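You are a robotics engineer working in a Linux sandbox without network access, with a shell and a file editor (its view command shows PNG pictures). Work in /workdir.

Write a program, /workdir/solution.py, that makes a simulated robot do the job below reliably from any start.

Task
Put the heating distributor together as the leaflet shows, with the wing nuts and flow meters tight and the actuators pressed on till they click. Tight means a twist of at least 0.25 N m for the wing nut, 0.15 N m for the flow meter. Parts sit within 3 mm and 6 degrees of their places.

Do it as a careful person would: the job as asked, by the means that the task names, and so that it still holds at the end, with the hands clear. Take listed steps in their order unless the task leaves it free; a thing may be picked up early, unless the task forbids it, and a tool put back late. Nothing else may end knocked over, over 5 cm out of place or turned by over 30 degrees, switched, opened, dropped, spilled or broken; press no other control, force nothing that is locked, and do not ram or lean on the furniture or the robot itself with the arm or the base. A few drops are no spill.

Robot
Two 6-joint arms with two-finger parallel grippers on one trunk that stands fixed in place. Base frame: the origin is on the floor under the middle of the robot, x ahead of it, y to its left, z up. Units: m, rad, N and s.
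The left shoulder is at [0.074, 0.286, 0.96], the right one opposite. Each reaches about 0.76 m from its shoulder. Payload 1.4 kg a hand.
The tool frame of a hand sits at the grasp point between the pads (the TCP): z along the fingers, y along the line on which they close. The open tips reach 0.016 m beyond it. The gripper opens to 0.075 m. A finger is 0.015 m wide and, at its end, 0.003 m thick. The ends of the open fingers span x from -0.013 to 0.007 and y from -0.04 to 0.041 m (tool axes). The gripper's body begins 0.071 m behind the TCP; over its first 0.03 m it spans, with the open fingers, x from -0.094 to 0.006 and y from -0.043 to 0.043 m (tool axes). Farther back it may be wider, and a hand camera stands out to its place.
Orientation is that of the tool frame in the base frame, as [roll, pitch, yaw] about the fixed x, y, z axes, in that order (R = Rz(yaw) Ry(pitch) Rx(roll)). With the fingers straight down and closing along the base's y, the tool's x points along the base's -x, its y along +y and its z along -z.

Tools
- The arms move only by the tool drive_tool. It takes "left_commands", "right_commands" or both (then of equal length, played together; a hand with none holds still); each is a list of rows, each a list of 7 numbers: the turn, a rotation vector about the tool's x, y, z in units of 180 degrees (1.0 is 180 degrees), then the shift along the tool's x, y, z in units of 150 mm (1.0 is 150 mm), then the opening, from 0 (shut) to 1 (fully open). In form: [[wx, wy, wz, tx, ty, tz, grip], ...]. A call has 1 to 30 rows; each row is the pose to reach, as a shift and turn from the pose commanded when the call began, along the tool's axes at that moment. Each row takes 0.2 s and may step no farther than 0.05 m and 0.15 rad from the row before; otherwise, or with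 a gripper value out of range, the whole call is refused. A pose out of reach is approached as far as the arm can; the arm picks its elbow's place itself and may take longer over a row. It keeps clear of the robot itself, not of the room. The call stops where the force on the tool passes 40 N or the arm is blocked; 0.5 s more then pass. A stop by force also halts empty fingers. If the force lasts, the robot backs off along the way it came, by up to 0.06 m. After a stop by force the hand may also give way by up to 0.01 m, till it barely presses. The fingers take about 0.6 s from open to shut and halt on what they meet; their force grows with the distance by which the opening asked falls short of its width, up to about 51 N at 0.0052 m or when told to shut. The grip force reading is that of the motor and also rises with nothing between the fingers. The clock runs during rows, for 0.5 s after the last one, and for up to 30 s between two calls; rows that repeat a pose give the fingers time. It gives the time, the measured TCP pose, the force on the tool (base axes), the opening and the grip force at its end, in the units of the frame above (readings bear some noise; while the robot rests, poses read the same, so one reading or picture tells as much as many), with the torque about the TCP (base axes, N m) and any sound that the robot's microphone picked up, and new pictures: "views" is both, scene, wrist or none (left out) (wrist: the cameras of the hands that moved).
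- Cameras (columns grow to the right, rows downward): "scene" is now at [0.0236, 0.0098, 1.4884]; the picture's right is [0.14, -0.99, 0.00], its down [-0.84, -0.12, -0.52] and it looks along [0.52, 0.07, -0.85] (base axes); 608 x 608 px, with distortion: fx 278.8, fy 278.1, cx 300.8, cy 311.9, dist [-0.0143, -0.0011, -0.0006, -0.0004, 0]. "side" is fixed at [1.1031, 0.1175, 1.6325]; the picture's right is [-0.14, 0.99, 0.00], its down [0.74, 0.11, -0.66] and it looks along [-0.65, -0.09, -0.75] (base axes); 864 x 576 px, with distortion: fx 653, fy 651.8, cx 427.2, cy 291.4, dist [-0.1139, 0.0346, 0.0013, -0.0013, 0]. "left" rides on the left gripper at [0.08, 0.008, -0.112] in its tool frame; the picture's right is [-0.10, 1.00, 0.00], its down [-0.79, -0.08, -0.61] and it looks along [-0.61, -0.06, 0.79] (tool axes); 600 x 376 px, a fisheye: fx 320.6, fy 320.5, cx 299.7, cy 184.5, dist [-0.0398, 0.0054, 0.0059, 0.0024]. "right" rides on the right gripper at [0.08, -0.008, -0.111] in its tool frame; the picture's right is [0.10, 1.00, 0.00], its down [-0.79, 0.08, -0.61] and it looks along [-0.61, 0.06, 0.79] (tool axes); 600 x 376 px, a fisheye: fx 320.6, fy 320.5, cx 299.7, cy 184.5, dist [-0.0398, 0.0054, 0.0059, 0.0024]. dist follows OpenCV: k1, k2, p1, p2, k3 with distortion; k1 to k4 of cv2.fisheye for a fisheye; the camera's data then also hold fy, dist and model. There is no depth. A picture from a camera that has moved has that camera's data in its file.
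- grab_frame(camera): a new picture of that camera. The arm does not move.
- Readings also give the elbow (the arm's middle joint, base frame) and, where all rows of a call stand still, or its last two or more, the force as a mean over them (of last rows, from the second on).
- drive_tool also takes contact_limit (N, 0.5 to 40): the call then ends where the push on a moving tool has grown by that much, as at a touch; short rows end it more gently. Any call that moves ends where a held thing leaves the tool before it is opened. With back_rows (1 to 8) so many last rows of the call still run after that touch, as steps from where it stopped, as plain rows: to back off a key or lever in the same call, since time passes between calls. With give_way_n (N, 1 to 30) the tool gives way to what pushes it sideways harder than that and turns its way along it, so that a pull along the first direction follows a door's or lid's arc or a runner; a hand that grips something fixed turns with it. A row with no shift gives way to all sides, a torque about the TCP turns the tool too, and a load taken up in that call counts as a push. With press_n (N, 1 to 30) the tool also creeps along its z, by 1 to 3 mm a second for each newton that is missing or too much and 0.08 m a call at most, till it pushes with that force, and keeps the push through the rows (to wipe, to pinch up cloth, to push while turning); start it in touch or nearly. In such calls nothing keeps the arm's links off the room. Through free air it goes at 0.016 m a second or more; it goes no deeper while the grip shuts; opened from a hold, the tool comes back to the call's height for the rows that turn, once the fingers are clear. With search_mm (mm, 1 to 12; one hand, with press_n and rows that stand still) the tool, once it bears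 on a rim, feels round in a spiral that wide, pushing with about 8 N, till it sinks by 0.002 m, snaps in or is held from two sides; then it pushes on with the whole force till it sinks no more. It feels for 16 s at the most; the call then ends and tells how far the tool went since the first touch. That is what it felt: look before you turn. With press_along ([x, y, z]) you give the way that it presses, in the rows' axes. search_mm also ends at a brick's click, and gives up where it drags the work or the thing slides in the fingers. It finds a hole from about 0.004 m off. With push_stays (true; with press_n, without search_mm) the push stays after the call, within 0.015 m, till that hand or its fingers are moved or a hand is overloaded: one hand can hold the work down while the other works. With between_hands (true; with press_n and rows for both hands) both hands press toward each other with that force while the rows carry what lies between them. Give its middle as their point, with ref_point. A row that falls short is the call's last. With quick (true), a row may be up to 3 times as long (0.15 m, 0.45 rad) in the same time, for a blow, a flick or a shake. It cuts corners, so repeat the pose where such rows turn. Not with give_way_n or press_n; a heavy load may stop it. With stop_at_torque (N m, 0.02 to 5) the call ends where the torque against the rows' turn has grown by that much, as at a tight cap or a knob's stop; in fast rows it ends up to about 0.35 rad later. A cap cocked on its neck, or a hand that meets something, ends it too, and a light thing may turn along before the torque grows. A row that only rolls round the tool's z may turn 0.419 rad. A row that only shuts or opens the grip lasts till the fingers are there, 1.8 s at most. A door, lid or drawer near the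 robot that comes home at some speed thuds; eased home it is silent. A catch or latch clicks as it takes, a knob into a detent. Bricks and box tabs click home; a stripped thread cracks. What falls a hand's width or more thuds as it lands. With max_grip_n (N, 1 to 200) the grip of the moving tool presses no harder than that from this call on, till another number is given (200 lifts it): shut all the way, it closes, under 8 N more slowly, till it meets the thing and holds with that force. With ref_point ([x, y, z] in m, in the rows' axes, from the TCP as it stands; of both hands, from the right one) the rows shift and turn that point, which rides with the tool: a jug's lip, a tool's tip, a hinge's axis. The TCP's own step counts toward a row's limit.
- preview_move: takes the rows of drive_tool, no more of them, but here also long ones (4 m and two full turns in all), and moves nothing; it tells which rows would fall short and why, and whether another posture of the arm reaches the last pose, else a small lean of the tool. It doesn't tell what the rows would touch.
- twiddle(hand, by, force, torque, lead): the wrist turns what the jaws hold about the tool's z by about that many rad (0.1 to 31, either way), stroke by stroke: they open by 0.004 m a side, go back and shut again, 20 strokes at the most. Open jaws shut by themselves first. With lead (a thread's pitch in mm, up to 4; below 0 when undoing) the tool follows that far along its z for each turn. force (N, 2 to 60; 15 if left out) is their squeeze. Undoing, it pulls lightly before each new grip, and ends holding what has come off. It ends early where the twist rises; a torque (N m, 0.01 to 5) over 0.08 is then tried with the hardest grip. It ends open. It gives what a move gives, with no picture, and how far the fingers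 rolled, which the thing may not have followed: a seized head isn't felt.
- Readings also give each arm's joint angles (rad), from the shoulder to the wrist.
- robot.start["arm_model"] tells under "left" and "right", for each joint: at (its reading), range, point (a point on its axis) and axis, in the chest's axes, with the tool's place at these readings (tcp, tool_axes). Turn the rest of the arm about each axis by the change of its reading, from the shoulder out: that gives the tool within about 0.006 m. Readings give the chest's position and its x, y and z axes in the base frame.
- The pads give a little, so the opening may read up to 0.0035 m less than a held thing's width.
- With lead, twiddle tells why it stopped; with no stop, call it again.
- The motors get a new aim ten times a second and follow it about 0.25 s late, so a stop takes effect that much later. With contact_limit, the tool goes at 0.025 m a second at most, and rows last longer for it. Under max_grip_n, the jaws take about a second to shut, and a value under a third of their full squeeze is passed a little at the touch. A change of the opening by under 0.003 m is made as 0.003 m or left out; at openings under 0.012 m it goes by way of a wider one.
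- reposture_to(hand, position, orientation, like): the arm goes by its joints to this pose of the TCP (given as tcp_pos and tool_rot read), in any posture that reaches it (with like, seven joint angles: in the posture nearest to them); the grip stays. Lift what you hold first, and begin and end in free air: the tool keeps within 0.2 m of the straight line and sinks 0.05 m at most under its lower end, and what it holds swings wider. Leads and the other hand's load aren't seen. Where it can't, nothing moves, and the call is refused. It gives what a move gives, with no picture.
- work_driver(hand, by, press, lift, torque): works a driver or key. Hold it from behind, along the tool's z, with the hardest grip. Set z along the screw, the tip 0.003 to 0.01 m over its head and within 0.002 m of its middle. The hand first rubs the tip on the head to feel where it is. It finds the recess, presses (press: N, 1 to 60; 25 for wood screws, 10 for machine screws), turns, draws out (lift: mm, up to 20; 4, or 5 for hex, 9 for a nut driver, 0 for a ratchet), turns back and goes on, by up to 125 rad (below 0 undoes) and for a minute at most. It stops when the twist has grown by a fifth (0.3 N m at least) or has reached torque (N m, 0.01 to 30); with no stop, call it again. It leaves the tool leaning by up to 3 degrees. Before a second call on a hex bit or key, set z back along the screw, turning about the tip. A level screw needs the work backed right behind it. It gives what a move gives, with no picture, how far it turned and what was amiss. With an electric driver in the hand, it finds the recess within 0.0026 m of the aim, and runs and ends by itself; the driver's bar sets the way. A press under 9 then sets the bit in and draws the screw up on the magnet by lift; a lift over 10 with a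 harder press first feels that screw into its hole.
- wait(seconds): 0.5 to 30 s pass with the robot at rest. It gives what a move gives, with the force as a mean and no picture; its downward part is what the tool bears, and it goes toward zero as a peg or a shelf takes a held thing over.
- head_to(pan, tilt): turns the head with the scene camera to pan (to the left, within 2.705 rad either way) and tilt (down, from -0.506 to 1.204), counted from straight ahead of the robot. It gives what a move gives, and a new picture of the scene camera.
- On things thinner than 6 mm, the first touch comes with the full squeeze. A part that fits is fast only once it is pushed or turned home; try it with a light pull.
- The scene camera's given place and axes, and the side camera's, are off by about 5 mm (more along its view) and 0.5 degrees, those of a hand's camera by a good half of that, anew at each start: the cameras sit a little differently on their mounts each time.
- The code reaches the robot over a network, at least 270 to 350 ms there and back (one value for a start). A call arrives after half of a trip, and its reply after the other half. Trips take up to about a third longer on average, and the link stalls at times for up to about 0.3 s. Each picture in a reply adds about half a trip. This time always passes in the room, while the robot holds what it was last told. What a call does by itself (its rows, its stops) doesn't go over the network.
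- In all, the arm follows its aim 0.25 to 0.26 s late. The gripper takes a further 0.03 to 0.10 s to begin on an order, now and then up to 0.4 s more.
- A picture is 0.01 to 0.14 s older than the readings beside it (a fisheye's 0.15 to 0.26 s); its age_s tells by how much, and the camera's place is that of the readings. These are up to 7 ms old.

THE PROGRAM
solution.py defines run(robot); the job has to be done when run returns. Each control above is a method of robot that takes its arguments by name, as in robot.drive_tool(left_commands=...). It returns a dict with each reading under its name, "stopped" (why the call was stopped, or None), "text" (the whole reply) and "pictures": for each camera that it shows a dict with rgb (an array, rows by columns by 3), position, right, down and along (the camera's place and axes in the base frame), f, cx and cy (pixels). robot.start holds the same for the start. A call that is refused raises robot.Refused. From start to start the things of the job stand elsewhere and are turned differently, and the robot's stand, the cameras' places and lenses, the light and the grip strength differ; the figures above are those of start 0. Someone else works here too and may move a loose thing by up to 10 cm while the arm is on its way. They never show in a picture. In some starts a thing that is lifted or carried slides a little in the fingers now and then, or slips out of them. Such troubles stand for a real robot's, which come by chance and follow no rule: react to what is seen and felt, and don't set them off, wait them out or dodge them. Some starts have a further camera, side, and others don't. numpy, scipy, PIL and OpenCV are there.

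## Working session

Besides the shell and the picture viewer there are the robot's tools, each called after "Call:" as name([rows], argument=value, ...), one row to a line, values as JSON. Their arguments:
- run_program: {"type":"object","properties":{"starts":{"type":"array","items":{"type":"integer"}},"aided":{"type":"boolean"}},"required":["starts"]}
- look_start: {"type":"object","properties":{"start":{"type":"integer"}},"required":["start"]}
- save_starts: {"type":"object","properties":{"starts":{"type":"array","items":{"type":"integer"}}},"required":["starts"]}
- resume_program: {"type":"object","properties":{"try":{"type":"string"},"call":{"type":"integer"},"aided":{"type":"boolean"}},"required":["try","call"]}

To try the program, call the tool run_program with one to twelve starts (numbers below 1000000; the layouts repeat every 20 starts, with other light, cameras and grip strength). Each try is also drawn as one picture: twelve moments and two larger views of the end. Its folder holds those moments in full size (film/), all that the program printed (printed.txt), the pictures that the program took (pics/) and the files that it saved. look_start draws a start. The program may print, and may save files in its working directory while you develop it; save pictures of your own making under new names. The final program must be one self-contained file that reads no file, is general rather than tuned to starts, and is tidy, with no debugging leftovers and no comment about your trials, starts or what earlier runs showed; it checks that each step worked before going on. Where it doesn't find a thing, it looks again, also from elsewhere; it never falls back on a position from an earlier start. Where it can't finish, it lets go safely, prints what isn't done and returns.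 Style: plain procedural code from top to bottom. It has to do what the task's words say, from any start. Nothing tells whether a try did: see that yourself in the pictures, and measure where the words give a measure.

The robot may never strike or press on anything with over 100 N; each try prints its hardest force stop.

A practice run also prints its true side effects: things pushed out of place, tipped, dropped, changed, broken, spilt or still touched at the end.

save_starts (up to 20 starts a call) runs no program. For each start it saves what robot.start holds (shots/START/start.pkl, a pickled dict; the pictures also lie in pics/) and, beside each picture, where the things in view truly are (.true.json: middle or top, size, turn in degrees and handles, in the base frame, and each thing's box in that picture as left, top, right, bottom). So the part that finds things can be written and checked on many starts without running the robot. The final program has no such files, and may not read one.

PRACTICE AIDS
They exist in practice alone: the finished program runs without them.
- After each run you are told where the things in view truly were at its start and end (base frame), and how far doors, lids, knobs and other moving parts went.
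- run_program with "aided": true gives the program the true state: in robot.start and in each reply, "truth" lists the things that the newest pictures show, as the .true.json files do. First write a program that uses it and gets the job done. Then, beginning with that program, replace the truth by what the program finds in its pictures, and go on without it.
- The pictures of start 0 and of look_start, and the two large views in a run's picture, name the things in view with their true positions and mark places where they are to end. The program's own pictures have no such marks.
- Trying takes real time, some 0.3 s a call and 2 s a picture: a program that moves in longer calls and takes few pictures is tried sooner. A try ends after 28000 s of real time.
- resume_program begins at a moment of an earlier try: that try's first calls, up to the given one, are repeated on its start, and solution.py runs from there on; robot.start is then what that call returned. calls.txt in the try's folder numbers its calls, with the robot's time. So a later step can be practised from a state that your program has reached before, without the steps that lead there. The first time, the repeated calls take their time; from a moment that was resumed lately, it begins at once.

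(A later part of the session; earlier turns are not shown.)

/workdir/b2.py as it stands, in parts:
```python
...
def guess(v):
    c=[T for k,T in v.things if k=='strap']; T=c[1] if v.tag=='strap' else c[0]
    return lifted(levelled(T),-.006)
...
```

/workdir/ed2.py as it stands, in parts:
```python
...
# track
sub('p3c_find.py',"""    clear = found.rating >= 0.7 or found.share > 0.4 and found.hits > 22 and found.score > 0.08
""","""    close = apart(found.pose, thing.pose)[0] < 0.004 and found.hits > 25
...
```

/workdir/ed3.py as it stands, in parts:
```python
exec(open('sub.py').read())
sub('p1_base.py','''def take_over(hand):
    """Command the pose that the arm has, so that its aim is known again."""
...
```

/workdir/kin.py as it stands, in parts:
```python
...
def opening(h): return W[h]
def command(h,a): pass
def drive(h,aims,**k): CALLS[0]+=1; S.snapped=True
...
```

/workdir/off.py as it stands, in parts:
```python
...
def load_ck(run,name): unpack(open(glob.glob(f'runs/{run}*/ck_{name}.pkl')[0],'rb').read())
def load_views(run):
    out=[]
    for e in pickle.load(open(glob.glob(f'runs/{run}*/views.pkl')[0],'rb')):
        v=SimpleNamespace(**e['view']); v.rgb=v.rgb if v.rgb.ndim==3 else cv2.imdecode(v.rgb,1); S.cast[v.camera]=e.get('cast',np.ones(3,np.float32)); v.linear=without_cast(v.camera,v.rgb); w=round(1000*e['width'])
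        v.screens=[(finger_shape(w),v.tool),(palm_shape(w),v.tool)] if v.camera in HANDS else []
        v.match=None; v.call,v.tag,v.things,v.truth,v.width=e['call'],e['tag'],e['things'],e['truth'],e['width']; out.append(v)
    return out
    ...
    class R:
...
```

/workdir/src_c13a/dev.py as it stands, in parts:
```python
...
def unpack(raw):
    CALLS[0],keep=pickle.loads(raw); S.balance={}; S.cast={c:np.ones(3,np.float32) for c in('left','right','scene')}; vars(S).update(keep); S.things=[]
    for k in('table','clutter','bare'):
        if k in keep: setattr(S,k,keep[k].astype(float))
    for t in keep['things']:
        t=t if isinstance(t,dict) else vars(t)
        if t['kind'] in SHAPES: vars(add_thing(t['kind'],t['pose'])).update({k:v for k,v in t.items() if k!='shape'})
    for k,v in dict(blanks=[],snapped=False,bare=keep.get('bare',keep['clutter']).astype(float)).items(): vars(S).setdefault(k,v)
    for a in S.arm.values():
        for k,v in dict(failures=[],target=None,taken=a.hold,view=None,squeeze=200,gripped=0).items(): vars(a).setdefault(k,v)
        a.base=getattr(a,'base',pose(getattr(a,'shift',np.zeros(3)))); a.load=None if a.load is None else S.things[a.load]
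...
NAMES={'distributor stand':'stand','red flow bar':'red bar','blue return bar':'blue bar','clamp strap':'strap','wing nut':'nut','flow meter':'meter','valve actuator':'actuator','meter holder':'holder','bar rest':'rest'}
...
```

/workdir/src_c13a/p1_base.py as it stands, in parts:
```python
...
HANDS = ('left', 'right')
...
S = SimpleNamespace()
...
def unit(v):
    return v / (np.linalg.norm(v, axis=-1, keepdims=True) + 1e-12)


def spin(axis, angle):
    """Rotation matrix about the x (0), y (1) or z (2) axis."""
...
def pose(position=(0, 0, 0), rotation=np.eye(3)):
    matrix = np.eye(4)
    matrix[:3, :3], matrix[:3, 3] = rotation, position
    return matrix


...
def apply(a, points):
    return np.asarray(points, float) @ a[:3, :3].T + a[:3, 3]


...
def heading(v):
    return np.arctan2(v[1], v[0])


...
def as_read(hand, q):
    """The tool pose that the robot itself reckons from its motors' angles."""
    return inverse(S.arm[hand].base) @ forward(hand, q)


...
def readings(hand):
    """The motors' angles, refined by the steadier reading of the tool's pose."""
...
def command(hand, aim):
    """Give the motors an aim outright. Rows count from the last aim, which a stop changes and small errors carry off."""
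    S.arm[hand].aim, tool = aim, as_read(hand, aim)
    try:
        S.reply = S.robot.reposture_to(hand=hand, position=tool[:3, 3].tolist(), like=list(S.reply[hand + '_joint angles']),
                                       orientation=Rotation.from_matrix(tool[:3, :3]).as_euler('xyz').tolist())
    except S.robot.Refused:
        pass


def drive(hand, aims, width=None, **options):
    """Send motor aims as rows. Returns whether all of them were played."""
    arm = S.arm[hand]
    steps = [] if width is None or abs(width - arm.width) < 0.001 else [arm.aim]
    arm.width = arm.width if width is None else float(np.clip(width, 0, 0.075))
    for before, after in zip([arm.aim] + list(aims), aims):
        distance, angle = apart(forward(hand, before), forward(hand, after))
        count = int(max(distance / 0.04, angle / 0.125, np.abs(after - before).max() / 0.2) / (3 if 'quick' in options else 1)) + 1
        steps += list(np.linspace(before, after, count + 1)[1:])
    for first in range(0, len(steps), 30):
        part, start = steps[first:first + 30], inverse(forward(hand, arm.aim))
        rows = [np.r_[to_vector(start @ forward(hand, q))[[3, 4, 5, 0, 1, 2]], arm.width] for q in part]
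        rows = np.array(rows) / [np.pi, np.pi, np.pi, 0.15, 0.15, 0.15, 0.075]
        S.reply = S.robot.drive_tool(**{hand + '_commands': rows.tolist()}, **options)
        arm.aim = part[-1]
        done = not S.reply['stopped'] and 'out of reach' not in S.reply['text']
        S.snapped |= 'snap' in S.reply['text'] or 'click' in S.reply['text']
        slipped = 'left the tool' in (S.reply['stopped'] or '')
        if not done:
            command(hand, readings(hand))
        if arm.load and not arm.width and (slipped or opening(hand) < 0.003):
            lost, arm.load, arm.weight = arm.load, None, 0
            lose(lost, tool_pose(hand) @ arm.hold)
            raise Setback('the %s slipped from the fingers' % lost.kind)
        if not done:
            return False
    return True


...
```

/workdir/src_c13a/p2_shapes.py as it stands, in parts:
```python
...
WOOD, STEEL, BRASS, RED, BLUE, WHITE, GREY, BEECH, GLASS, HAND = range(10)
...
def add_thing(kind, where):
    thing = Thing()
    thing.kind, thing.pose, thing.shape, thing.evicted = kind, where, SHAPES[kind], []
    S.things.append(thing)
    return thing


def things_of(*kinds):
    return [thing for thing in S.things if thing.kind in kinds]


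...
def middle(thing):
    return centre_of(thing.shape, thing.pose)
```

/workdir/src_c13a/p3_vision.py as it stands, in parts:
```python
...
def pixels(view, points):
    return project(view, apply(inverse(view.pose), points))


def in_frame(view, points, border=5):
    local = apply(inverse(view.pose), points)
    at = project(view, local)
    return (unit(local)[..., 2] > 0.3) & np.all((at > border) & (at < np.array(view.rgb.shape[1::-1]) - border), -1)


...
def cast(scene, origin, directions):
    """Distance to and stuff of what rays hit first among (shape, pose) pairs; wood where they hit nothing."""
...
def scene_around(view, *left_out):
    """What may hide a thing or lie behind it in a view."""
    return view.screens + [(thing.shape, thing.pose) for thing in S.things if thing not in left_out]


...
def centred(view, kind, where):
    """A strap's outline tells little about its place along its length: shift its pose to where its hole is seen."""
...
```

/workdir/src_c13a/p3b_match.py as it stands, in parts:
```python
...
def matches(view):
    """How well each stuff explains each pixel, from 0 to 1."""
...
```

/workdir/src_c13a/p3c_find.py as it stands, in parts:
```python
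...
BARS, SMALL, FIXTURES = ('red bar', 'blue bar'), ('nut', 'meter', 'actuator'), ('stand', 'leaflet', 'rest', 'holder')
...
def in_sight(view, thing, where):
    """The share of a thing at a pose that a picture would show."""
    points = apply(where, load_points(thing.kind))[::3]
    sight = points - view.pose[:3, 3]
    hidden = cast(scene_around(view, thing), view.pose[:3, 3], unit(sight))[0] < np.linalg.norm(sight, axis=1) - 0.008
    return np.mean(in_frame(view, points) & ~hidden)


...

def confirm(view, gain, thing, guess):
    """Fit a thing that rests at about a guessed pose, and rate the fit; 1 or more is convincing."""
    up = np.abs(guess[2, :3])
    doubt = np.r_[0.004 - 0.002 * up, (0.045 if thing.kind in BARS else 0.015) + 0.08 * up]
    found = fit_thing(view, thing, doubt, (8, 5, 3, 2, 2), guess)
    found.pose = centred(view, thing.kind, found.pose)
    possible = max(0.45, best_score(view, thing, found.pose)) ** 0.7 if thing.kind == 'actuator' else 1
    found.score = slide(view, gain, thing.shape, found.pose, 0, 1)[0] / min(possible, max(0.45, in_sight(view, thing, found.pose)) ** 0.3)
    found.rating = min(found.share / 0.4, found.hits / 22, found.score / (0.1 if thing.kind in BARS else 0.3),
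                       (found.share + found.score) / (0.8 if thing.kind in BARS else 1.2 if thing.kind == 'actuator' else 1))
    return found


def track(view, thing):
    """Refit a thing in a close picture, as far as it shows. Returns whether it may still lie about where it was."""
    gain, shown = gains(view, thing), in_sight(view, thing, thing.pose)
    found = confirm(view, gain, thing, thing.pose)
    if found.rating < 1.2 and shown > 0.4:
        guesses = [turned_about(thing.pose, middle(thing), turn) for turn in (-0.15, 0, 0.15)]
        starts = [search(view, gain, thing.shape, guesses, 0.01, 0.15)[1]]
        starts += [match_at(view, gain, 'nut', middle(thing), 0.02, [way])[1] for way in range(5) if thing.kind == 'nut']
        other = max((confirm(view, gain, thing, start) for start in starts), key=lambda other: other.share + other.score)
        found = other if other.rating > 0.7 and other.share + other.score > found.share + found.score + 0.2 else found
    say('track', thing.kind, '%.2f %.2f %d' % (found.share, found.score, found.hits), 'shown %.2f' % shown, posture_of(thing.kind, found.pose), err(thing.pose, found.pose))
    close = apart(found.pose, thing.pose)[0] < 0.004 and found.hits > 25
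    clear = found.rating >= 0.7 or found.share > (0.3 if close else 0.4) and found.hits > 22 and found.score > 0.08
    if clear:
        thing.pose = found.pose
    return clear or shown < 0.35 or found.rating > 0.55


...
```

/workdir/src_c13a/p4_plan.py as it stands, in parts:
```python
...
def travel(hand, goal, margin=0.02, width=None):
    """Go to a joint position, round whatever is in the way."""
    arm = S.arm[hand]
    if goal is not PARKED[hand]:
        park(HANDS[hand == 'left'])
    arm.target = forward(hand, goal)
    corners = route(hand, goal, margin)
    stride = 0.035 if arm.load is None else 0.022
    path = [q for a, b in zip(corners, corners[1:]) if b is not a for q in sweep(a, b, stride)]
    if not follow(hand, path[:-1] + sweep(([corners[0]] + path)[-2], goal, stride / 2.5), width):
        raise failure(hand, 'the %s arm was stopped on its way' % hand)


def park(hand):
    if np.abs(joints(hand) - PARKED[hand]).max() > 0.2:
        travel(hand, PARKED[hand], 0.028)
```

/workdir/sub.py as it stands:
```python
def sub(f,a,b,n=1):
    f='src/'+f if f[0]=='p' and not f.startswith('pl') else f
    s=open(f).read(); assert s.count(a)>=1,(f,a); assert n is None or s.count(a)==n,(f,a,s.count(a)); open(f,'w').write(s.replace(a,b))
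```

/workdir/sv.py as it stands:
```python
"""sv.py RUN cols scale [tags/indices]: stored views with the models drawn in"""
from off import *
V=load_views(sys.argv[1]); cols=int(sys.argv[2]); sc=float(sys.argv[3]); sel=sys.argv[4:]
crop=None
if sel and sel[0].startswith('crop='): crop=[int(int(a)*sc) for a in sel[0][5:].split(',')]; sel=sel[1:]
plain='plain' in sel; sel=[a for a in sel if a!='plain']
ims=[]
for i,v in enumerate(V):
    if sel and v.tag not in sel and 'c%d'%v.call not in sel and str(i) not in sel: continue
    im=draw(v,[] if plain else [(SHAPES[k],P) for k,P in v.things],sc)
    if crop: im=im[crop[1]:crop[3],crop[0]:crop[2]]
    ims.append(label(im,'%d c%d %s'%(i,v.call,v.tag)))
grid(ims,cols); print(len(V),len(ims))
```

```bash
cd /workdir && python3 sv.py 053_start516 3 0.8 c325 c337 c339 c342 c348 c368; grep -h -E "locate (red|blue) bar.* -?1[67][0-9]\.[0-9 ]\] deg" runs/0{42,43,46,47,53}*/log.txt | cut -c1-120 | head; for x in "508 1018" "508 1159" "512 926" "514 786"; do set -- $x; echo "== $x"; awk -v c=$2 '{n=substr($1,2)+0; if(n>=c-14 && n<=c+12) print}' runs/053_start$1/log.txt | grep -E "plan|closed|>>|locate" | cut -c1-170; done
```

```text
248 6
[55 t168] locate red bar 0.72 0.48 175 0 [ -8.5 -12.8  10.5] mm [  0.5   1.2 178.2] deg
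[337 t1072] locate blue bar 0.63 0.58 194 0 [-19.9  -9.6   1.8] mm [  0.1  -0.2 179.3] deg
[57 t176] locate blue bar 0.77 0.62 182 0 [-1.9 -5.1  1. ] mm [ -6.3   2.  175.9] deg
== 508 1018
[1010 t2496] locate meter 0.90 0.87 109 0 [ 4.  -2.5 -0. ] mm [0.1 0.  0.6] deg
[1010 t2496] plan meter right 1  0.026 [ 0.  7. 31.]  35/4 -> 55/93 [ 0.6221 -0.0669  0.8298] 10.3
[1017 t2513] closed 0.0248 35.6 ([-1.6, 3.4, 0.4], [-0.04, -0.04, -0.02])
[1018 t2513]    >> drive_tool {} stopped in row 7 (right hand): the held thing left the tool; the commanded pose is now the measured one | 
[1023 t2526] locate meter 0.91 0.90 107 0 [ 2.3  0.3 -0.1] mm [0.  0.  0.6] deg
[1023 t2526] plan meter right 1  0.026 [ 0.  7. 31.]  35/4 -> 55/93 [ 0.6221 -0.0669  0.8298] 11.7
[1029 t2541] closed 0.0248 35.6 ([0.2, 0.4, -0.9], [0.03, 0.0, -0.02])
== 508 1159
[1147 t2844] locate actuator 0.97 0.90 127 0 [-0.4  0.5 -0.2] mm [-0.1 -0.   0.5] deg
[1147 t2844] plan actuator left 1  0.04 [-0.  6. 38.]  45/83 -> 45/8 [0.5211 0.0412 0.8244] 4.0
[1156 t2873] closed 0.0389 36.9 ([1.7, -1.3, -0.3], [-0.01, -0.02, -0.01])
[1159 t2875]    >> drive_tool {} stopped in row 12 (left hand): the held thing left the tool; the commanded pose is now the measured one | heard: thud
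[1165 t2899] locate actuator 0.96 0.83 132 1 [ 59.4 -89.4 -20.3] mm [ 92.4 -40.2 -77.9] deg
[1167 t2904] locate actuator 0.87 0.58 108 1 [-2.5 -0.7 -0.7] mm [0.4 0.4 0.7] deg
[1167 t2904] plan actuator right 1  0.04 [-3.  0. 38.]  34/72 -> 35/73 [0.5211 0.0412 0.8244] 5.6
== 512 926
[912 t2478] locate actuator 0.94 0.80 113 0 [ 0.4 -1.6  0.4] mm [ 0.2  0.1 -0.6] deg
[912 t2478] plan actuator left 1  0.04 [-0.  6. 38.]  40/78 -> 50/13 [0.4456 0.0832 0.8252] 4.0
[923 t2509] closed 0.0386 36.2 ([-0.1, -0.1, 0.0], [-0.01, -0.03, 0.04])
[926 t2512]    >> drive_tool {} stopped in row 10 (left hand): the held thing left the tool; the commanded pose is now the measured one | heard: thud
[933 t2537] locate actuator 0.90 0.83 107 0 [ 12.6 -30.6   0.2] mm [ 0.2  0.1 -8.3] deg
[933 t2537] plan actuator left 1  0.04 [-0.  6. 38.]  40/78 -> 50/13 [0.4456 0.0832 0.8252] 4.0
== 514 786
[772 t2076] plan meter right 2  0.026 [ 0.  8. 21.]  35/73 -> 35/73 [0.34   0.148  0.7531] 13.9
[783 t2104] closed 0.0247 40.3 ([-0.4, 0.1, 0.2], [0.03, -0.08, 0.02])
[786 t2106]    >> drive_tool {} stopped in row 16 (right hand): the held thing left the tool; the commanded pose is now the measured one | heard: thud
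[790 t2119] locate meter 0.84 0.80 102 0 [-33.    1.5  -2.9] mm [-0.1 -0.2 -7.6] deg
[790 t2119] locate actuator 0.88 0.79 130 0 [ 73.8 -85.5  -1.1] mm [-0.1 -0.1 13.1] deg
[792 t2125] locate meter 0.82 0.84 106 0 [ 0.8 -1.1  3.1] mm [0.1 0.2 0.2] deg
[792 t2125] plan meter right 2  0.026 [ 0.  6. 20.]  45/83 -> 45/83 [0.34   0.148  0.7531] 17.7
```

View /workdir/v/a.png

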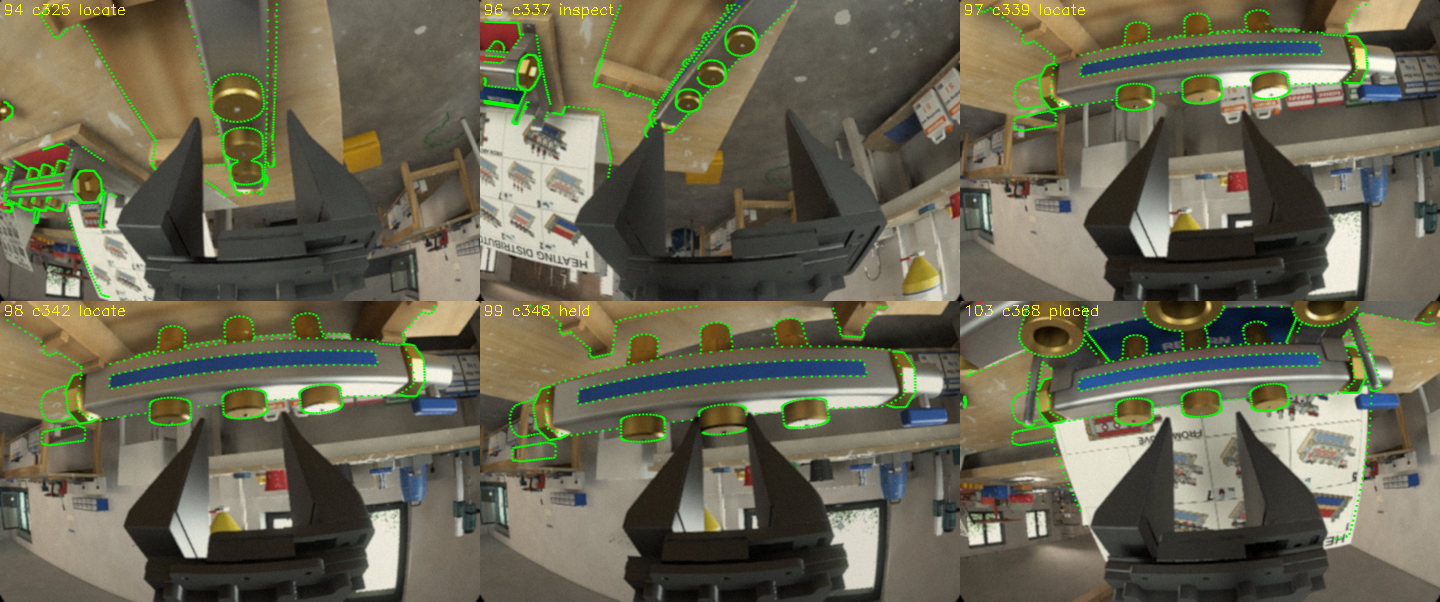

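```bash
cd /workdir && cat src/p3b_match.py; grep -n -A22 "^def bar_shape" src/p2_shapes.py; grep -n -B1 -A14 "^def cast\|^def scene_around\|^def in_frame" src/p3_vision.py; grep -n -A14 "^def load_views" off.py; grep -l -E "locate (red|blue) bar.* -?17[0-9]\.[0-9 ]\] deg" runs/0{42,43,46,47,53}*/log.txt
```

```text
# ---------------------------------------------------------------- searching a picture for a shape

def matches(view):
    """How well each stuff explains each pixel, from 0 to 1."""
    if view.match is None:
        tint = tints(255 * view.linear ** (1 / 2.2))
        sample = tint[::4, ::4].reshape(-1, 3)
        woody = sample[(np.abs(sample - [0.13, -0.24, 4.8]) < [0.11, 0.11, 0.9]).all(1)]
        if len(woody) > 1200 or view.camera not in S.balance:
            S.balance[view.camera] = np.median(np.vstack([woody, [0.12, -0.22, 4.8]]), 0).astype(np.float32)
        tint -= S.balance[view.camera]
        misfit = np.array([np.square((tint - mean) / spread) @ np.ones(3, np.float32) for mean, spread in zip(TINT, SPREAD)])
        view.match = np.exp((misfit.min(0) - misfit) / 4)
    return view.match


def gains(view, *left_out):
    """How much better each stuff explains each pixel than the table, the floor and the known things do.

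    The hand's layer tells which pixels are not hidden by it.
    """
    rows, columns = view.rgb.shape[:2]
    at = np.stack(np.meshgrid(np.arange(1, columns + 2, 3), np.arange(1, rows + 2, 3)), -1)
    eye, directions = view.pose[:3, 3], rays(view, at.reshape(-1, 2))
    depth, stuff = cast(scene_around(view, *left_out), eye, directions)
    ground = eye + directions * (TABLE - eye[2]) / np.minimum(directions[:, 2:], -1e-3)
    stuff[np.isinf(depth) & (on_map(S.table, ground) < -0.01)] = STEEL
    stuff = stuff.reshape(at.shape[:2]).repeat(3, 0).repeat(3, 1)[:rows, :columns]
    match = matches(view)
    explained = np.max([match[k] * cv2.dilate(np.uint8(stuff == k), np.ones((3, 3))) for k in np.unique(stuff)], 0)
    gain = np.where(stuff == WOOD, match - explained, np.maximum(match - 1.4 * explained, -0.4) * (stuff != HAND))
    gain[HAND] = stuff != HAND
    return np.pad(gain[:, 1:-1, 1:-1], ((0, 0), (1, 1), (1, 1)))


def template(view, form, where):
    """Points on a shape and just round it as the camera sees it, with their stuffs and weights."""
    eye, corners = view.pose[:3, 3], apply(where, form.corners)
    ahead = corners.mean(0) - eye
    across = unit(np.cross(ahead, where[:3, np.argmax(form.high - form.low)] + 0.01 * Z))
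    axes = np.array([across, unit(np.cross(ahead, across))])
    flat = (corners - eye) @ axes.T * (ahead @ ahead / np.maximum((corners - eye) @ ahead, 0.3 * ahead @ ahead))[:, None]
    pitch = np.sqrt(np.prod(np.ptp(flat, axis=0)) / 500)
    grid = np.stack(np.meshgrid(*[np.arange(low - 3 * pitch, high + 3 * pitch, pitch)
                                  for low, high in zip(flat.min(0), flat.max(0))]), -1)
    directions = unit(ahead + grid.reshape(-1, 2) @ axes)
    depth, stuff = cast([(form, where)], eye, directions)
    spread = cv2.dilate(stuff.reshape(grid.shape[:2]).astype(np.uint8), np.ones((5, 5))).ravel()
    inside, ring = stuff != WOOD, (stuff == WOOD) & (spread != WOOD)
    stuff = np.where(inside, stuff, spread)
    weight = inside / np.sqrt(np.bincount(stuff[inside], minlength=len(TINT)) + 1)[stuff]
    weight = 0.6 * weight / weight.sum() - 0.4 * ring / ring.sum()
    points = eye + directions * np.where(np.isfinite(depth), depth, ahead @ ahead / (directions @ ahead))[:, None]
    return points[weight != 0], stuff[weight != 0], weight[weight != 0]


def slide(view, gain, form, guess, reach, count):
    """The best score, at most 1, of a pose slid over the table by up to `reach`, and that pose."""
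    points, stuff, weight = template(view, form, guess)
    sight = unit(points.mean(0) - view.pose[:3, 3])
    ahead, sag = unit(sight * [1, 1, 0]), 0.15 * (view.camera in HANDS) * np.hypot(*sight[:2])
    ways = reach * np.array([np.cross(Z, ahead), (sag * Z - sight[2] * ahead) / np.hypot(sight[2], np.sqrt(0.15 * sag))])
    anchors = pixels(view, points + (np.array(list(itertools.product((-1, 0, 1), repeat=2))) @ ways)[:, None])
    steps = np.linspace(-1, 1, count)
    blend = np.column_stack([steps * (steps - 1) / 2, 1 - steps ** 2, steps * (steps + 1) / 2])
    column, row = np.moveaxis(np.rint(np.tensordot(np.kron(blend, blend), anchors, 1)).astype(int), -1, 0)
    row, column = row.clip(0, gain.shape[1] - 1), column.clip(0, gain.shape[2] - 1)
    scores = gain[stuff, row, column] @ weight / np.maximum(0.5, gain[HAND, row, column] @ weight.clip(0) / 0.6) ** 0.7
    return scores.max(), pose(steps[list(divmod(scores.argmax(), count))] @ ways) @ guess


def search(view, gain, form, guesses, reach, turn):
    """The best (score, pose) near guesses that lie `turn` apart in heading."""
    stride = 0.3 * np.sort(form.high - form.low)[1]
    found = [slide(view, gain, form, guess, reach, 2 * int(reach / stride + 0.99) + 1) for guess in guesses]
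    for keep, part in ((4, 1 / 3), (1, 1 / 9)):
        found = [slide(view, gain, form, turned_about(where, centre_of(form, where), k * part * turn), 4 * part * stride, 9)
                 for _, where in sorted(found, key=lambda pair: -pair[0])[:keep] for k in (-1, 0, 1)]
    return max(found, key=lambda pair: pair[0])


76:def bar_shape(colour):
77-    """Origin in the middle of the tube, bosses up, valve end at -x."""
78-    section = [(y * a, z * b) for y, z in ((16.9, 12), (15.5, 15.5), (12, 16.9)) for a in (-1, 1) for b in (-1, 1)]
79-    solids = [solid([(x, y, z) for x in (-119, 119) for y, z in section], STEEL, 6),
80-              rod([(21, 119), (21, 130)], BRASS, turn=ALONG_X, sides=8), box((130, 138), (-7.3, 7.3), (-7.3, 7.3), BRASS),
81-              rod([(21, -130), (21, -119)], BRASS, turn=ALONG_X, sides=8),
82-              rod([(13.9, -168), (13.9, -130)], STEEL, turn=ALONG_X, sides=14, pitch=4),
83-              box((-172, -127.3), (-5.3, 5.3), (23.8, 33.8), colour)]
84-    solids += [box((-90, 90), (side * 16.9, side * 17.1), (-5.2, 5.2), colour, 5) for side in (-1, 1)]
85-    for x in (-50, 0, 50):
86-        r = 13 if colour == RED else 13.9
87-        solids += [rod([(10, -41), (10, -16.9)], BRASS, (x, 0, 0), sides=10, pitch=4),
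88-                   rod([(r, 16.9), (r, 27.3), (r - 0.7, 28)], BRASS, (x, 0, 0))]
89-    return shape(solids)
90-
91-
92-def strap_shape():
93-    """Origin on the table under the hole, length along y."""
94-    hole = [(4.9 * np.cos(a), 4.9 * np.sin(a)) for a in np.linspace(0, 2 * np.pi, 13)]
95-    rim = [(11, 0), (11, 6), (11, 77), (0, 77), (-11, 77), (-11, 6), (-11, 0)]
96-    rim += [(-x, -y) for x, y in rim[1:]]
97-    plate = [solid([(x, y, z) for x, y in hole[k:k + 2] + rim[k:k + 2] for z in (12, 15)], STEEL) for k in range(12)]
98-    return shape(plate + [box((-11, 11), (side * 74, side * 77), (0, 12), STEEL) for side in (-1, 1)])
56-
57:def in_frame(view, points, border=5):
58-    local = apply(inverse(view.pose), points)
59-    at = project(view, local)
60-    return (unit(local)[..., 2] > 0.3) & np.all((at > border) & (at < np.array(view.rgb.shape[1::-1]) - border), -1)
61-
62-
63-def rays(view, at):
64-    """Directions in the base frame through pixels."""
65-    lens, at = view.lens, np.array(at, float)
66-    matrix = np.array([[lens['f'], 0, lens['cx']], [0, lens['fy'], lens['cy']], [0, 0, 1]])
67-    undistort = cv2.fisheye.undistortPoints if lens['model'] == 'fisheye' else cv2.undistortPoints
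68-    flat = undistort(at.reshape(-1, 1, 2), matrix, np.array(lens['dist'], float)).reshape(at.shape)
69-    return unit(np.concatenate([flat, np.ones_like(flat[..., :1])], -1)) @ view.pose[:3, :3].T
70-
71-
72:def cast(scene, origin, directions):
73-    """Distance to and stuff of what rays hit first among (shape, pose) pairs; wood where they hit nothing."""
74-    nearest, stuff = np.full(len(directions), np.inf), np.full(len(directions), WOOD)
75-    for form, where in scene:
76-        start, along = apply(inverse(where), origin), directions @ where[:3, :3] + 1e-12
77-        ends = np.sort([(form.low - start) / along, (form.high - start) / along], axis=0)
78-        near = np.nonzero(ends[0].max(1) <= ends[1].min(1))[0]
79-        slope = along[near] @ form.planes[:, :3].T + 1e-15
80-        meet = -(form.planes[:, :3] @ start + form.planes[:, 3]) / slope
81-        enter = np.maximum.reduceat(np.where(slope < 0, meet, -np.inf), form.first, axis=1)
82-        leave = np.minimum.reduceat(np.where(slope > 0, meet, np.inf), form.first, axis=1)
83-        enter[(enter > leave) | (enter < 0)] = np.inf
84-        hit = enter.min(1) < nearest[near]
85-        nearest[near[hit]], stuff[near[hit]] = enter.min(1)[hit], form.stuff[enter.argmin(1)[hit]]
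86-    return nearest, stuff
--
170-
171:def scene_around(view, *left_out):
172-    """What may hide a thing or lie behind it in a view."""
173-    return view.screens + [(thing.shape, thing.pose) for thing in S.things if thing not in left_out]
174-
175-
176-def fit_thing(view, thing, doubt, reaches=(10, 7, 5, 3, 2, 2), guess=None):
177-    sighting = (view, thing.shape, np.eye(4), scene_around(view, thing))
178-    return fit([sighting], thing.pose if guess is None else guess, doubt, reaches)
179-
180-
181-def find_rim(view, where, radius, reach):
182-    """Where the rim round a pose's z axis is seen, as a shift along its x and y within `reach`, and how clearly."""
183-    angles = np.linspace(0, 2 * np.pi, 36, endpoint=False)
184-    circle = radius * np.column_stack([np.cos(angles), np.sin(angles), 0 * angles])
185-    shifts = np.stack(np.meshgrid(*[np.arange(-r, r + 1e-6, 0.00025) for r in reach], [0]), -1).reshape(-1, 1, 3)
6:def load_views(run):
7-    out=[]
8-    for e in pickle.load(open(glob.glob(f'runs/{run}*/views.pkl')[0],'rb')):
9-        v=SimpleNamespace(**e['view']); v.rgb=v.rgb if v.rgb.ndim==3 else cv2.imdecode(v.rgb,1); S.cast[v.camera]=e.get('cast',np.ones(3,np.float32)); v.linear=without_cast(v.camera,v.rgb); w=round(1000*e['width'])
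10-        v.screens=[(finger_shape(w),v.tool),(palm_shape(w),v.tool)] if v.camera in HANDS else []
11-        v.match=None; v.call,v.tag,v.things,v.truth,v.width=e['call'],e['tag'],e['things'],e['truth'],e['width']; out.append(v)
12-    return out
13-def grid(ims,cols,f='v/a.png'):
14-    H=max(i.shape[0] for i in ims); W=max(i.shape[1] for i in ims)
15-    ims=[cv2.copyMakeBorder(i,0,H-i.shape[0],0,W-i.shape[1],0) for i in ims]
16-    while len(ims)%cols: ims.append(ims[0]*0)
17-    cv2.imwrite(f,np.vstack([np.hstack(ims[i:i+cols]) for i in range(0,len(ims),cols)]))
18-def label(im,t): return cv2.putText(np.ascontiguousarray(im),str(t),(3,14),0,.5,(0,255,255))
19-def scene_view(f):
20-    import json
runs/047_start316/log.txt
runs/053_start516/log.txt
runs/053_start519/log.txt
```

```bash
cd /workdir && python3 - <<'EOF'
exec(open('sub.py').read())
sub('p3c_find.py','''def track(view, thing):''','''def right_way_round(view, thing, where):
    """A fitted pose of a bar with its ends as they were, unless the valve's lever shows it to lie the other way."""
    def lever(guess):
        points = apply(guess, np.linspace((-0.166, 0, 0.029), (-0.134, 0, 0.029), 9))
        sight = points - view.pose[:3, 3]
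        depth = cast(scene_around(view, thing) + [(thing.shape, guess)], view.pose[:3, 3], unit(sight))[0]
        colour = cv2.dilate(matches(view)[RED if thing.kind == 'red bar' else BLUE], np.ones((5, 5)))
        shows = ndimage.map_coordinates(colour, pixels(view, points).T[::-1], order=1)
        return np.mean((2 * shows - 1) * (in_frame(view, points) & (depth > np.linalg.norm(sight, axis=1) - 0.012)))

    if thing.kind not in BARS:
        return where
    kept, turned = sorted((where, where @ pose(rotation=spin(2, np.pi))), key=lambda guess: -guess[:3, 0] @ thing.pose[:3, 0])
    LEV[:] = lever(kept), lever(turned)
    return turned if lever(turned) > lever(kept) + 0.7 else kept


def track(view, thing):''')
EOF
cat > t_lev.py <<'EOF'
exec(open("off.py").read())
LEV=[0,0]; R=[]
for run_ in sys.argv[1:]:
    load_ck(run_,'cal')
    for v in load_views(run_):
        if v.tag not in('inspect','locate','head','placed','held','again'): continue
        S.things=[]
        for k,P in v.things: add_thing(k,P)
        for b in things_of(*BARS):
            T=[t for t in v.truth or [] if NAMES.get(t['name'])==b.kind]
            if not T or np.linalg.norm(middle(b)-v.pose[:3,3])>(.33 if v.camera in HANDS else 2) or in_sight(v,b,b.pose)<.4: continue
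            if v.camera in HANDS and v.tag=='locate' and np.linalg.norm(middle(b)-v.tool[:3,3])>.1: continue
            if np.linalg.norm(middle(b)-T[0]['centre'])>.045: continue
            right=np.cos(heading(b.pose[:3,0])-np.radians(T[0]['yaw']))>0
            right_way_round(v,b,b.pose); d=(LEV[0]-LEV[1])*(1 if right else -1); R.append(d)
            if d<.1 or not right: print(run_[-3:],v.call,v.tag,b.kind,right,np.round(LEV,2))
print(np.histogram(R,[-2,-.7,-.3,-.1,.1,.3,.7,1.2,2.1]))
EOF
sed -n 1,6p off.py | cut -c1-220; export OMP_NUM_THREADS=1; (python3 t_lev.py 053_start5{01,02,04,07,08,10} 047_start316 > t1.txt 2>&1 &  python3 t_lev.py 053_start5{11,12,14,15,16,19} > t2.txt 2>&1; wait); grep -v "True \[0. 0.\]" t1.txt | tail -32 | cut -c1-150;  grep -v "True \[0. 0.\]" t2.txt | tail -40 | cut -c1-150
```

```text
"""offline helpers: import * gives the program's namespace plus stored views"""
import glob,pickle
for _f in sorted(glob.glob('src/p*.py'))+['src/dev.py']: exec(compile(open(_f).read(),_f,'exec'))
S.balance={}; S.cast={}
def load_ck(run,name): unpack(open(glob.glob(f'runs/{run}*/ck_{name}.pkl')[0],'rb').read())
def load_views(run):
316 55 inspect red bar False [-0.33  0.  ]
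316 110 inspect red bar False [-1.  0.]
(array([  0,   0,   0,  56,  11,  28,  76, 115]), array([-2. , -0.7, -0.3, -0.1,  0.1,  0.3,  0.7,  1.2,  2.1]))
511 175 held red bar True [0.   0.14]
516 337 inspect blue bar False [0. 0.]
516 339 locate blue bar False [-1.  1.]
516 342 locate blue bar False [-1.  1.]
516 348 held blue bar False [-1.  1.]
516 368 placed blue bar False [-1.  1.]
516 400 placed blue bar False [-0.89  1.  ]
516 405 placed blue bar False [-1.    0.67]
516 463 placed blue bar False [-1.    0.89]
516 490 again blue bar False [-1.  1.]
516 507 inspect blue bar False [-1.  1.]
516 509 inspect blue bar False [0.   0.89]
516 548 again blue bar False [-1.  1.]
516 1095 placed blue bar False [-1.  0.]
516 1203 placed blue bar False [-1.  0.]
516 1347 placed blue bar False [0. 1.]
516 1477 placed blue bar False [-1.  0.]
516 1566 placed blue bar False [-0.22  0.  ]
516 1637 placed blue bar False [-0.22  1.  ]
519 57 inspect blue bar False [0. 0.]
(array([ 0,  0,  1, 78, 16, 14, 59, 70]), array([-2. , -0.7, -0.3, -0.1,  0.1,  0.3,  0.7,  1.2,  2.1]))
```

```bash
cd /workdir && python3 - <<'EOF'
exec(open('sub.py').read())
s=open('src/p3c_find.py').read()
a=s.index('def right_way_round'); b=s.index('def track(view, thing):')
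f=s[a:b].replace("    LEV[:] = lever(kept), lever(turned)\n","")
s=s[:a]+s[b:]
s=s.replace('def confirm(view, gain, thing, guess):',f+'def confirm(view, gain, thing, guess):')
s=s.replace("    found.pose = centred(view, thing.kind, found.pose)\n","    found.pose = right_way_round(view, thing, centred(view, thing.kind, found.pose))\n")
open('src/p3c_find.py','w').write(s)
sub('p4_plan.py',"""        park(HANDS[hand == 'left'])
""","""        park(HANDS[hand == 'left'])
    if S.arm[hand].adrift:
        command(hand, arm.aim)
""")
sub('p4_plan.py',"    if S.arm[hand].adrift:","    if arm.adrift:")
sub('p1_base.py','''    """Give the motors an aim outright. Rows count from the last aim, which a stop changes and small errors carry off."""
    S.arm[hand].aim, tool = aim, as_read(hand, aim)
''','''    """Give the motors an aim outright. Rows count from the last aim, which a stop of either arm changes."""
    S.arm[hand].aim, S.arm[hand].adrift, tool = aim, False, as_read(hand, aim)
''')
sub('p1_base.py',"""        if not done:
            command(hand, readings(hand))
""","""        if not done:
            S.arm[HANDS[hand == 'left']].adrift = True
            command(hand, readings(hand))
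""")
sub('src/dev.py',"dict(failures=[],target=None,","dict(adrift=True,failures=[],target=None,")
s=open('kin.py').read().replace("def command(h,a): pass","def command(h,a): S.arm[h].adrift=False"); open('kin.py','w').write(s)
EOF
./rl.sh 053_start519 125 190 | grep -v -E "rim|holder" | head -52; python3 sv.py 053_start519 3 0.8 c6 c162 c166 c169 c195 c198 c208 c224
```

```text
[127 t372]   lower 1 4.1 [-3.5, 0.2, 3.8]
[130 t377] laid ([0.429, -0.334, 0.747], -150.0, 0)
[132 t382] locate actuator 0.95 0.93 122 0 [ 5.  -9.6  1. ] mm [0.2 0.1 1.6] deg
[134 t387] locate strap 0.88 0.90 140 0 [-1.6  5.9  0.7] mm [-0.1  0.1  0.8] deg
[141 t406] posture [1.57, 1.27, 0.9] 3 ([0.429, -0.334, 0.747], -150.0, 0)
[141 t406] aside meter right False [0.4023 0.124  0.7531]
[143 t418] track meter 0.62 0.74 60 shown 1.00 0 [ 0.7  2.3 -0.1] mm [-0.   0.1  2.1] deg
[148 t426] track meter 0.68 0.77 63 shown 1.00 0 [ 1.   3.9 -0.8] mm [-0.   0.2 -1.1] deg
[151 t431] at grasp [-0.3 -0.7  1.3] mm [ 0.3 -0.1  0.1] deg
[152 t433] closed 0.0252 39.2 ([-6.1, -2.8, -0.6], [0.0, -0.09, -0.01])
[157 t447]   lower 1 4.5 [-1.6, -2.8, 3.4]
[160 t452] laid ([0.432, 0.137, 0.753], -59.0, 90)
[164 t469] locate meter 0.78 0.78 86 0 [ 0.9 -2.1  0.2] mm [-0.1  0.1  0.7] deg
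[164 t469] drag meter left 48/58 3 [ 0.  48.8  0. ]
[167 t481] track meter 0.81 0.66 73 shown 0.86 0 [-2.6 -1.8 -0.4] mm [ 0.2 -0.1  0.1] deg
[171 t488] track meter 0.82 0.74 68 shown 0.90 0 [-2.5 -0.9 -0.7] mm [ 0.1 -0.   0.2] deg
[175 t498] dragged ([0.728, 0.05, 0.753], 130.0, 90)
[178 t507] locate meter 0.90 0.70 112 0 [ 10.6 -51.    4. ] mm [ -0.  -0. -20.] deg
[180 t514] locate meter 0.79 0.71 97 0 [ 1.  -2.4 -3.1] mm [-0.   0.1  0. ] deg
[180 t514] drag meter left 48/58 3 [ 0.  33.9  0. ]
[182 t520] track meter 0.68 0.61 59 shown 0.88 0 [-1.5 -1.8 -0.5] mm [ 0.1 -0.1  0.6] deg
[184 t523] track meter 0.75 0.45 39 shown 0.59 0 [-1.  -0.9 -0.5] mm [ 0. -0.  1.] deg
[188 t533] dragged ([0.73, 0.051, 0.753], 123.0, 90)
[191 t542] locate meter 0.75 0.65 92 0 [  2.8 -32.    3.5] mm [-0.1  0.1 -9. ] deg
[191 t542] aside meter left True [0.43   0.292  0.7531]
[193 t546] track meter 0.66 0.54 59 shown 0.82 0 [ 1.7 -3.1  2.2] mm [-0.   0.   0.5] deg
[197 t552] track meter 0.68 0.46 44 shown 0.67 0 [ 0.5 -2.   1.3] mm [-0.1  0.2  3.1] deg
[200 t559] at grasp [-0.4  0.4  4.7] mm [ 0.1 -0.8 -0.2] deg
[201 t562] closed 0.0 37.3 ([-3.3, 1.0, -0.6], [-0.03, -0.06, -0.03])
[202 t564] SETBACK the fingers missed the meter 
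[205 t570] locate meter 0.65 0.65 83 0 [11.4  1.4  1.1] mm [  0.2  -0.4 -10. ] deg
[205 t570] aside meter left True [0.43   0.292  0.7531]
[207 t575] track meter 0.55 0.56 67 shown 0.98 0 [ 2.3 -0.5  1.3] mm [ 0.1 -0.2 -1.1] deg
[209 t578] track meter 0.53 0.56 66 shown 0.98 0 [ 2.9 -0.9  1.7] mm [ 0.2 -0.3 -1.1] deg
[213 t585] at grasp [-1.   0.4 -2.3] mm [0.1 0.4 0.1] deg
[214 t588] closed 0.0 28.4 ([4.3, -1.9, -0.4], [0.08, 0.08, 0.01])
[215 t590] SETBACK the fingers missed the meter 
[218 t597] locate meter 0.71 0.66 92 0 [-7.8  0.6  3.2] mm [ 0.  -0.1  0.1] deg
[218 t597] aside meter left True [0.43   0.292  0.7531]
[220 t603] track meter 0.53 0.55 61 shown 0.88 0 [3.6 0.2 2.1] mm [ 0.1 -0.2  0.3] deg
[225 t610] track meter 0.43 0.47 40 shown 0.84 0 [3.  0.7 2.5] mm [-0.   0.1  2.7] deg
[229 t618] at grasp [ 0.4 -0.5 -7.2] mm [ 0.3  1.7 -0.2] deg
[230 t621] closed 0.0 11.4 ([1.7, -1.0, 1.3], [0.09, 0.11, 0.04])
[231 t623] SETBACK the fingers missed the meter 
[234 t629] locate meter 0.59 0.64 76 0 [ 3.5 -2.1 -0.1] mm [ 0.  -0.1 -0.4] deg
[236 t636] locate meter 0.79 0.70 101 0 [ 3.9 -2.5 -1.1] mm [ 0.1 -0.3  0.8] deg
[236 t636] drag meter left 54/62 3 [-13.4  13.4   0. ]
[239 t654] track meter 0.64 0.67 70 shown 0.94 0 [ 3.5 -2.6  0.9] mm [ 0.1 -0.2 -3.3] deg
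[241 t657] track meter 0.74 0.66 74 shown 0.92 0 [ 2.8 -3.5  1.1] mm [ 0.2 -0.3 -3.2] deg
[245 t666] dragged ([0.737, 0.055, 0.753], 129.0, 90)
[248 t676] locate meter 0.78 0.60 101 0 [ 2.8 -3.6  0.8] mm [-0.5  0.9 11.5] deg
[248 t676] drag meter left 54/83 3 [ 0.  30.7  0. ]
89 1
```

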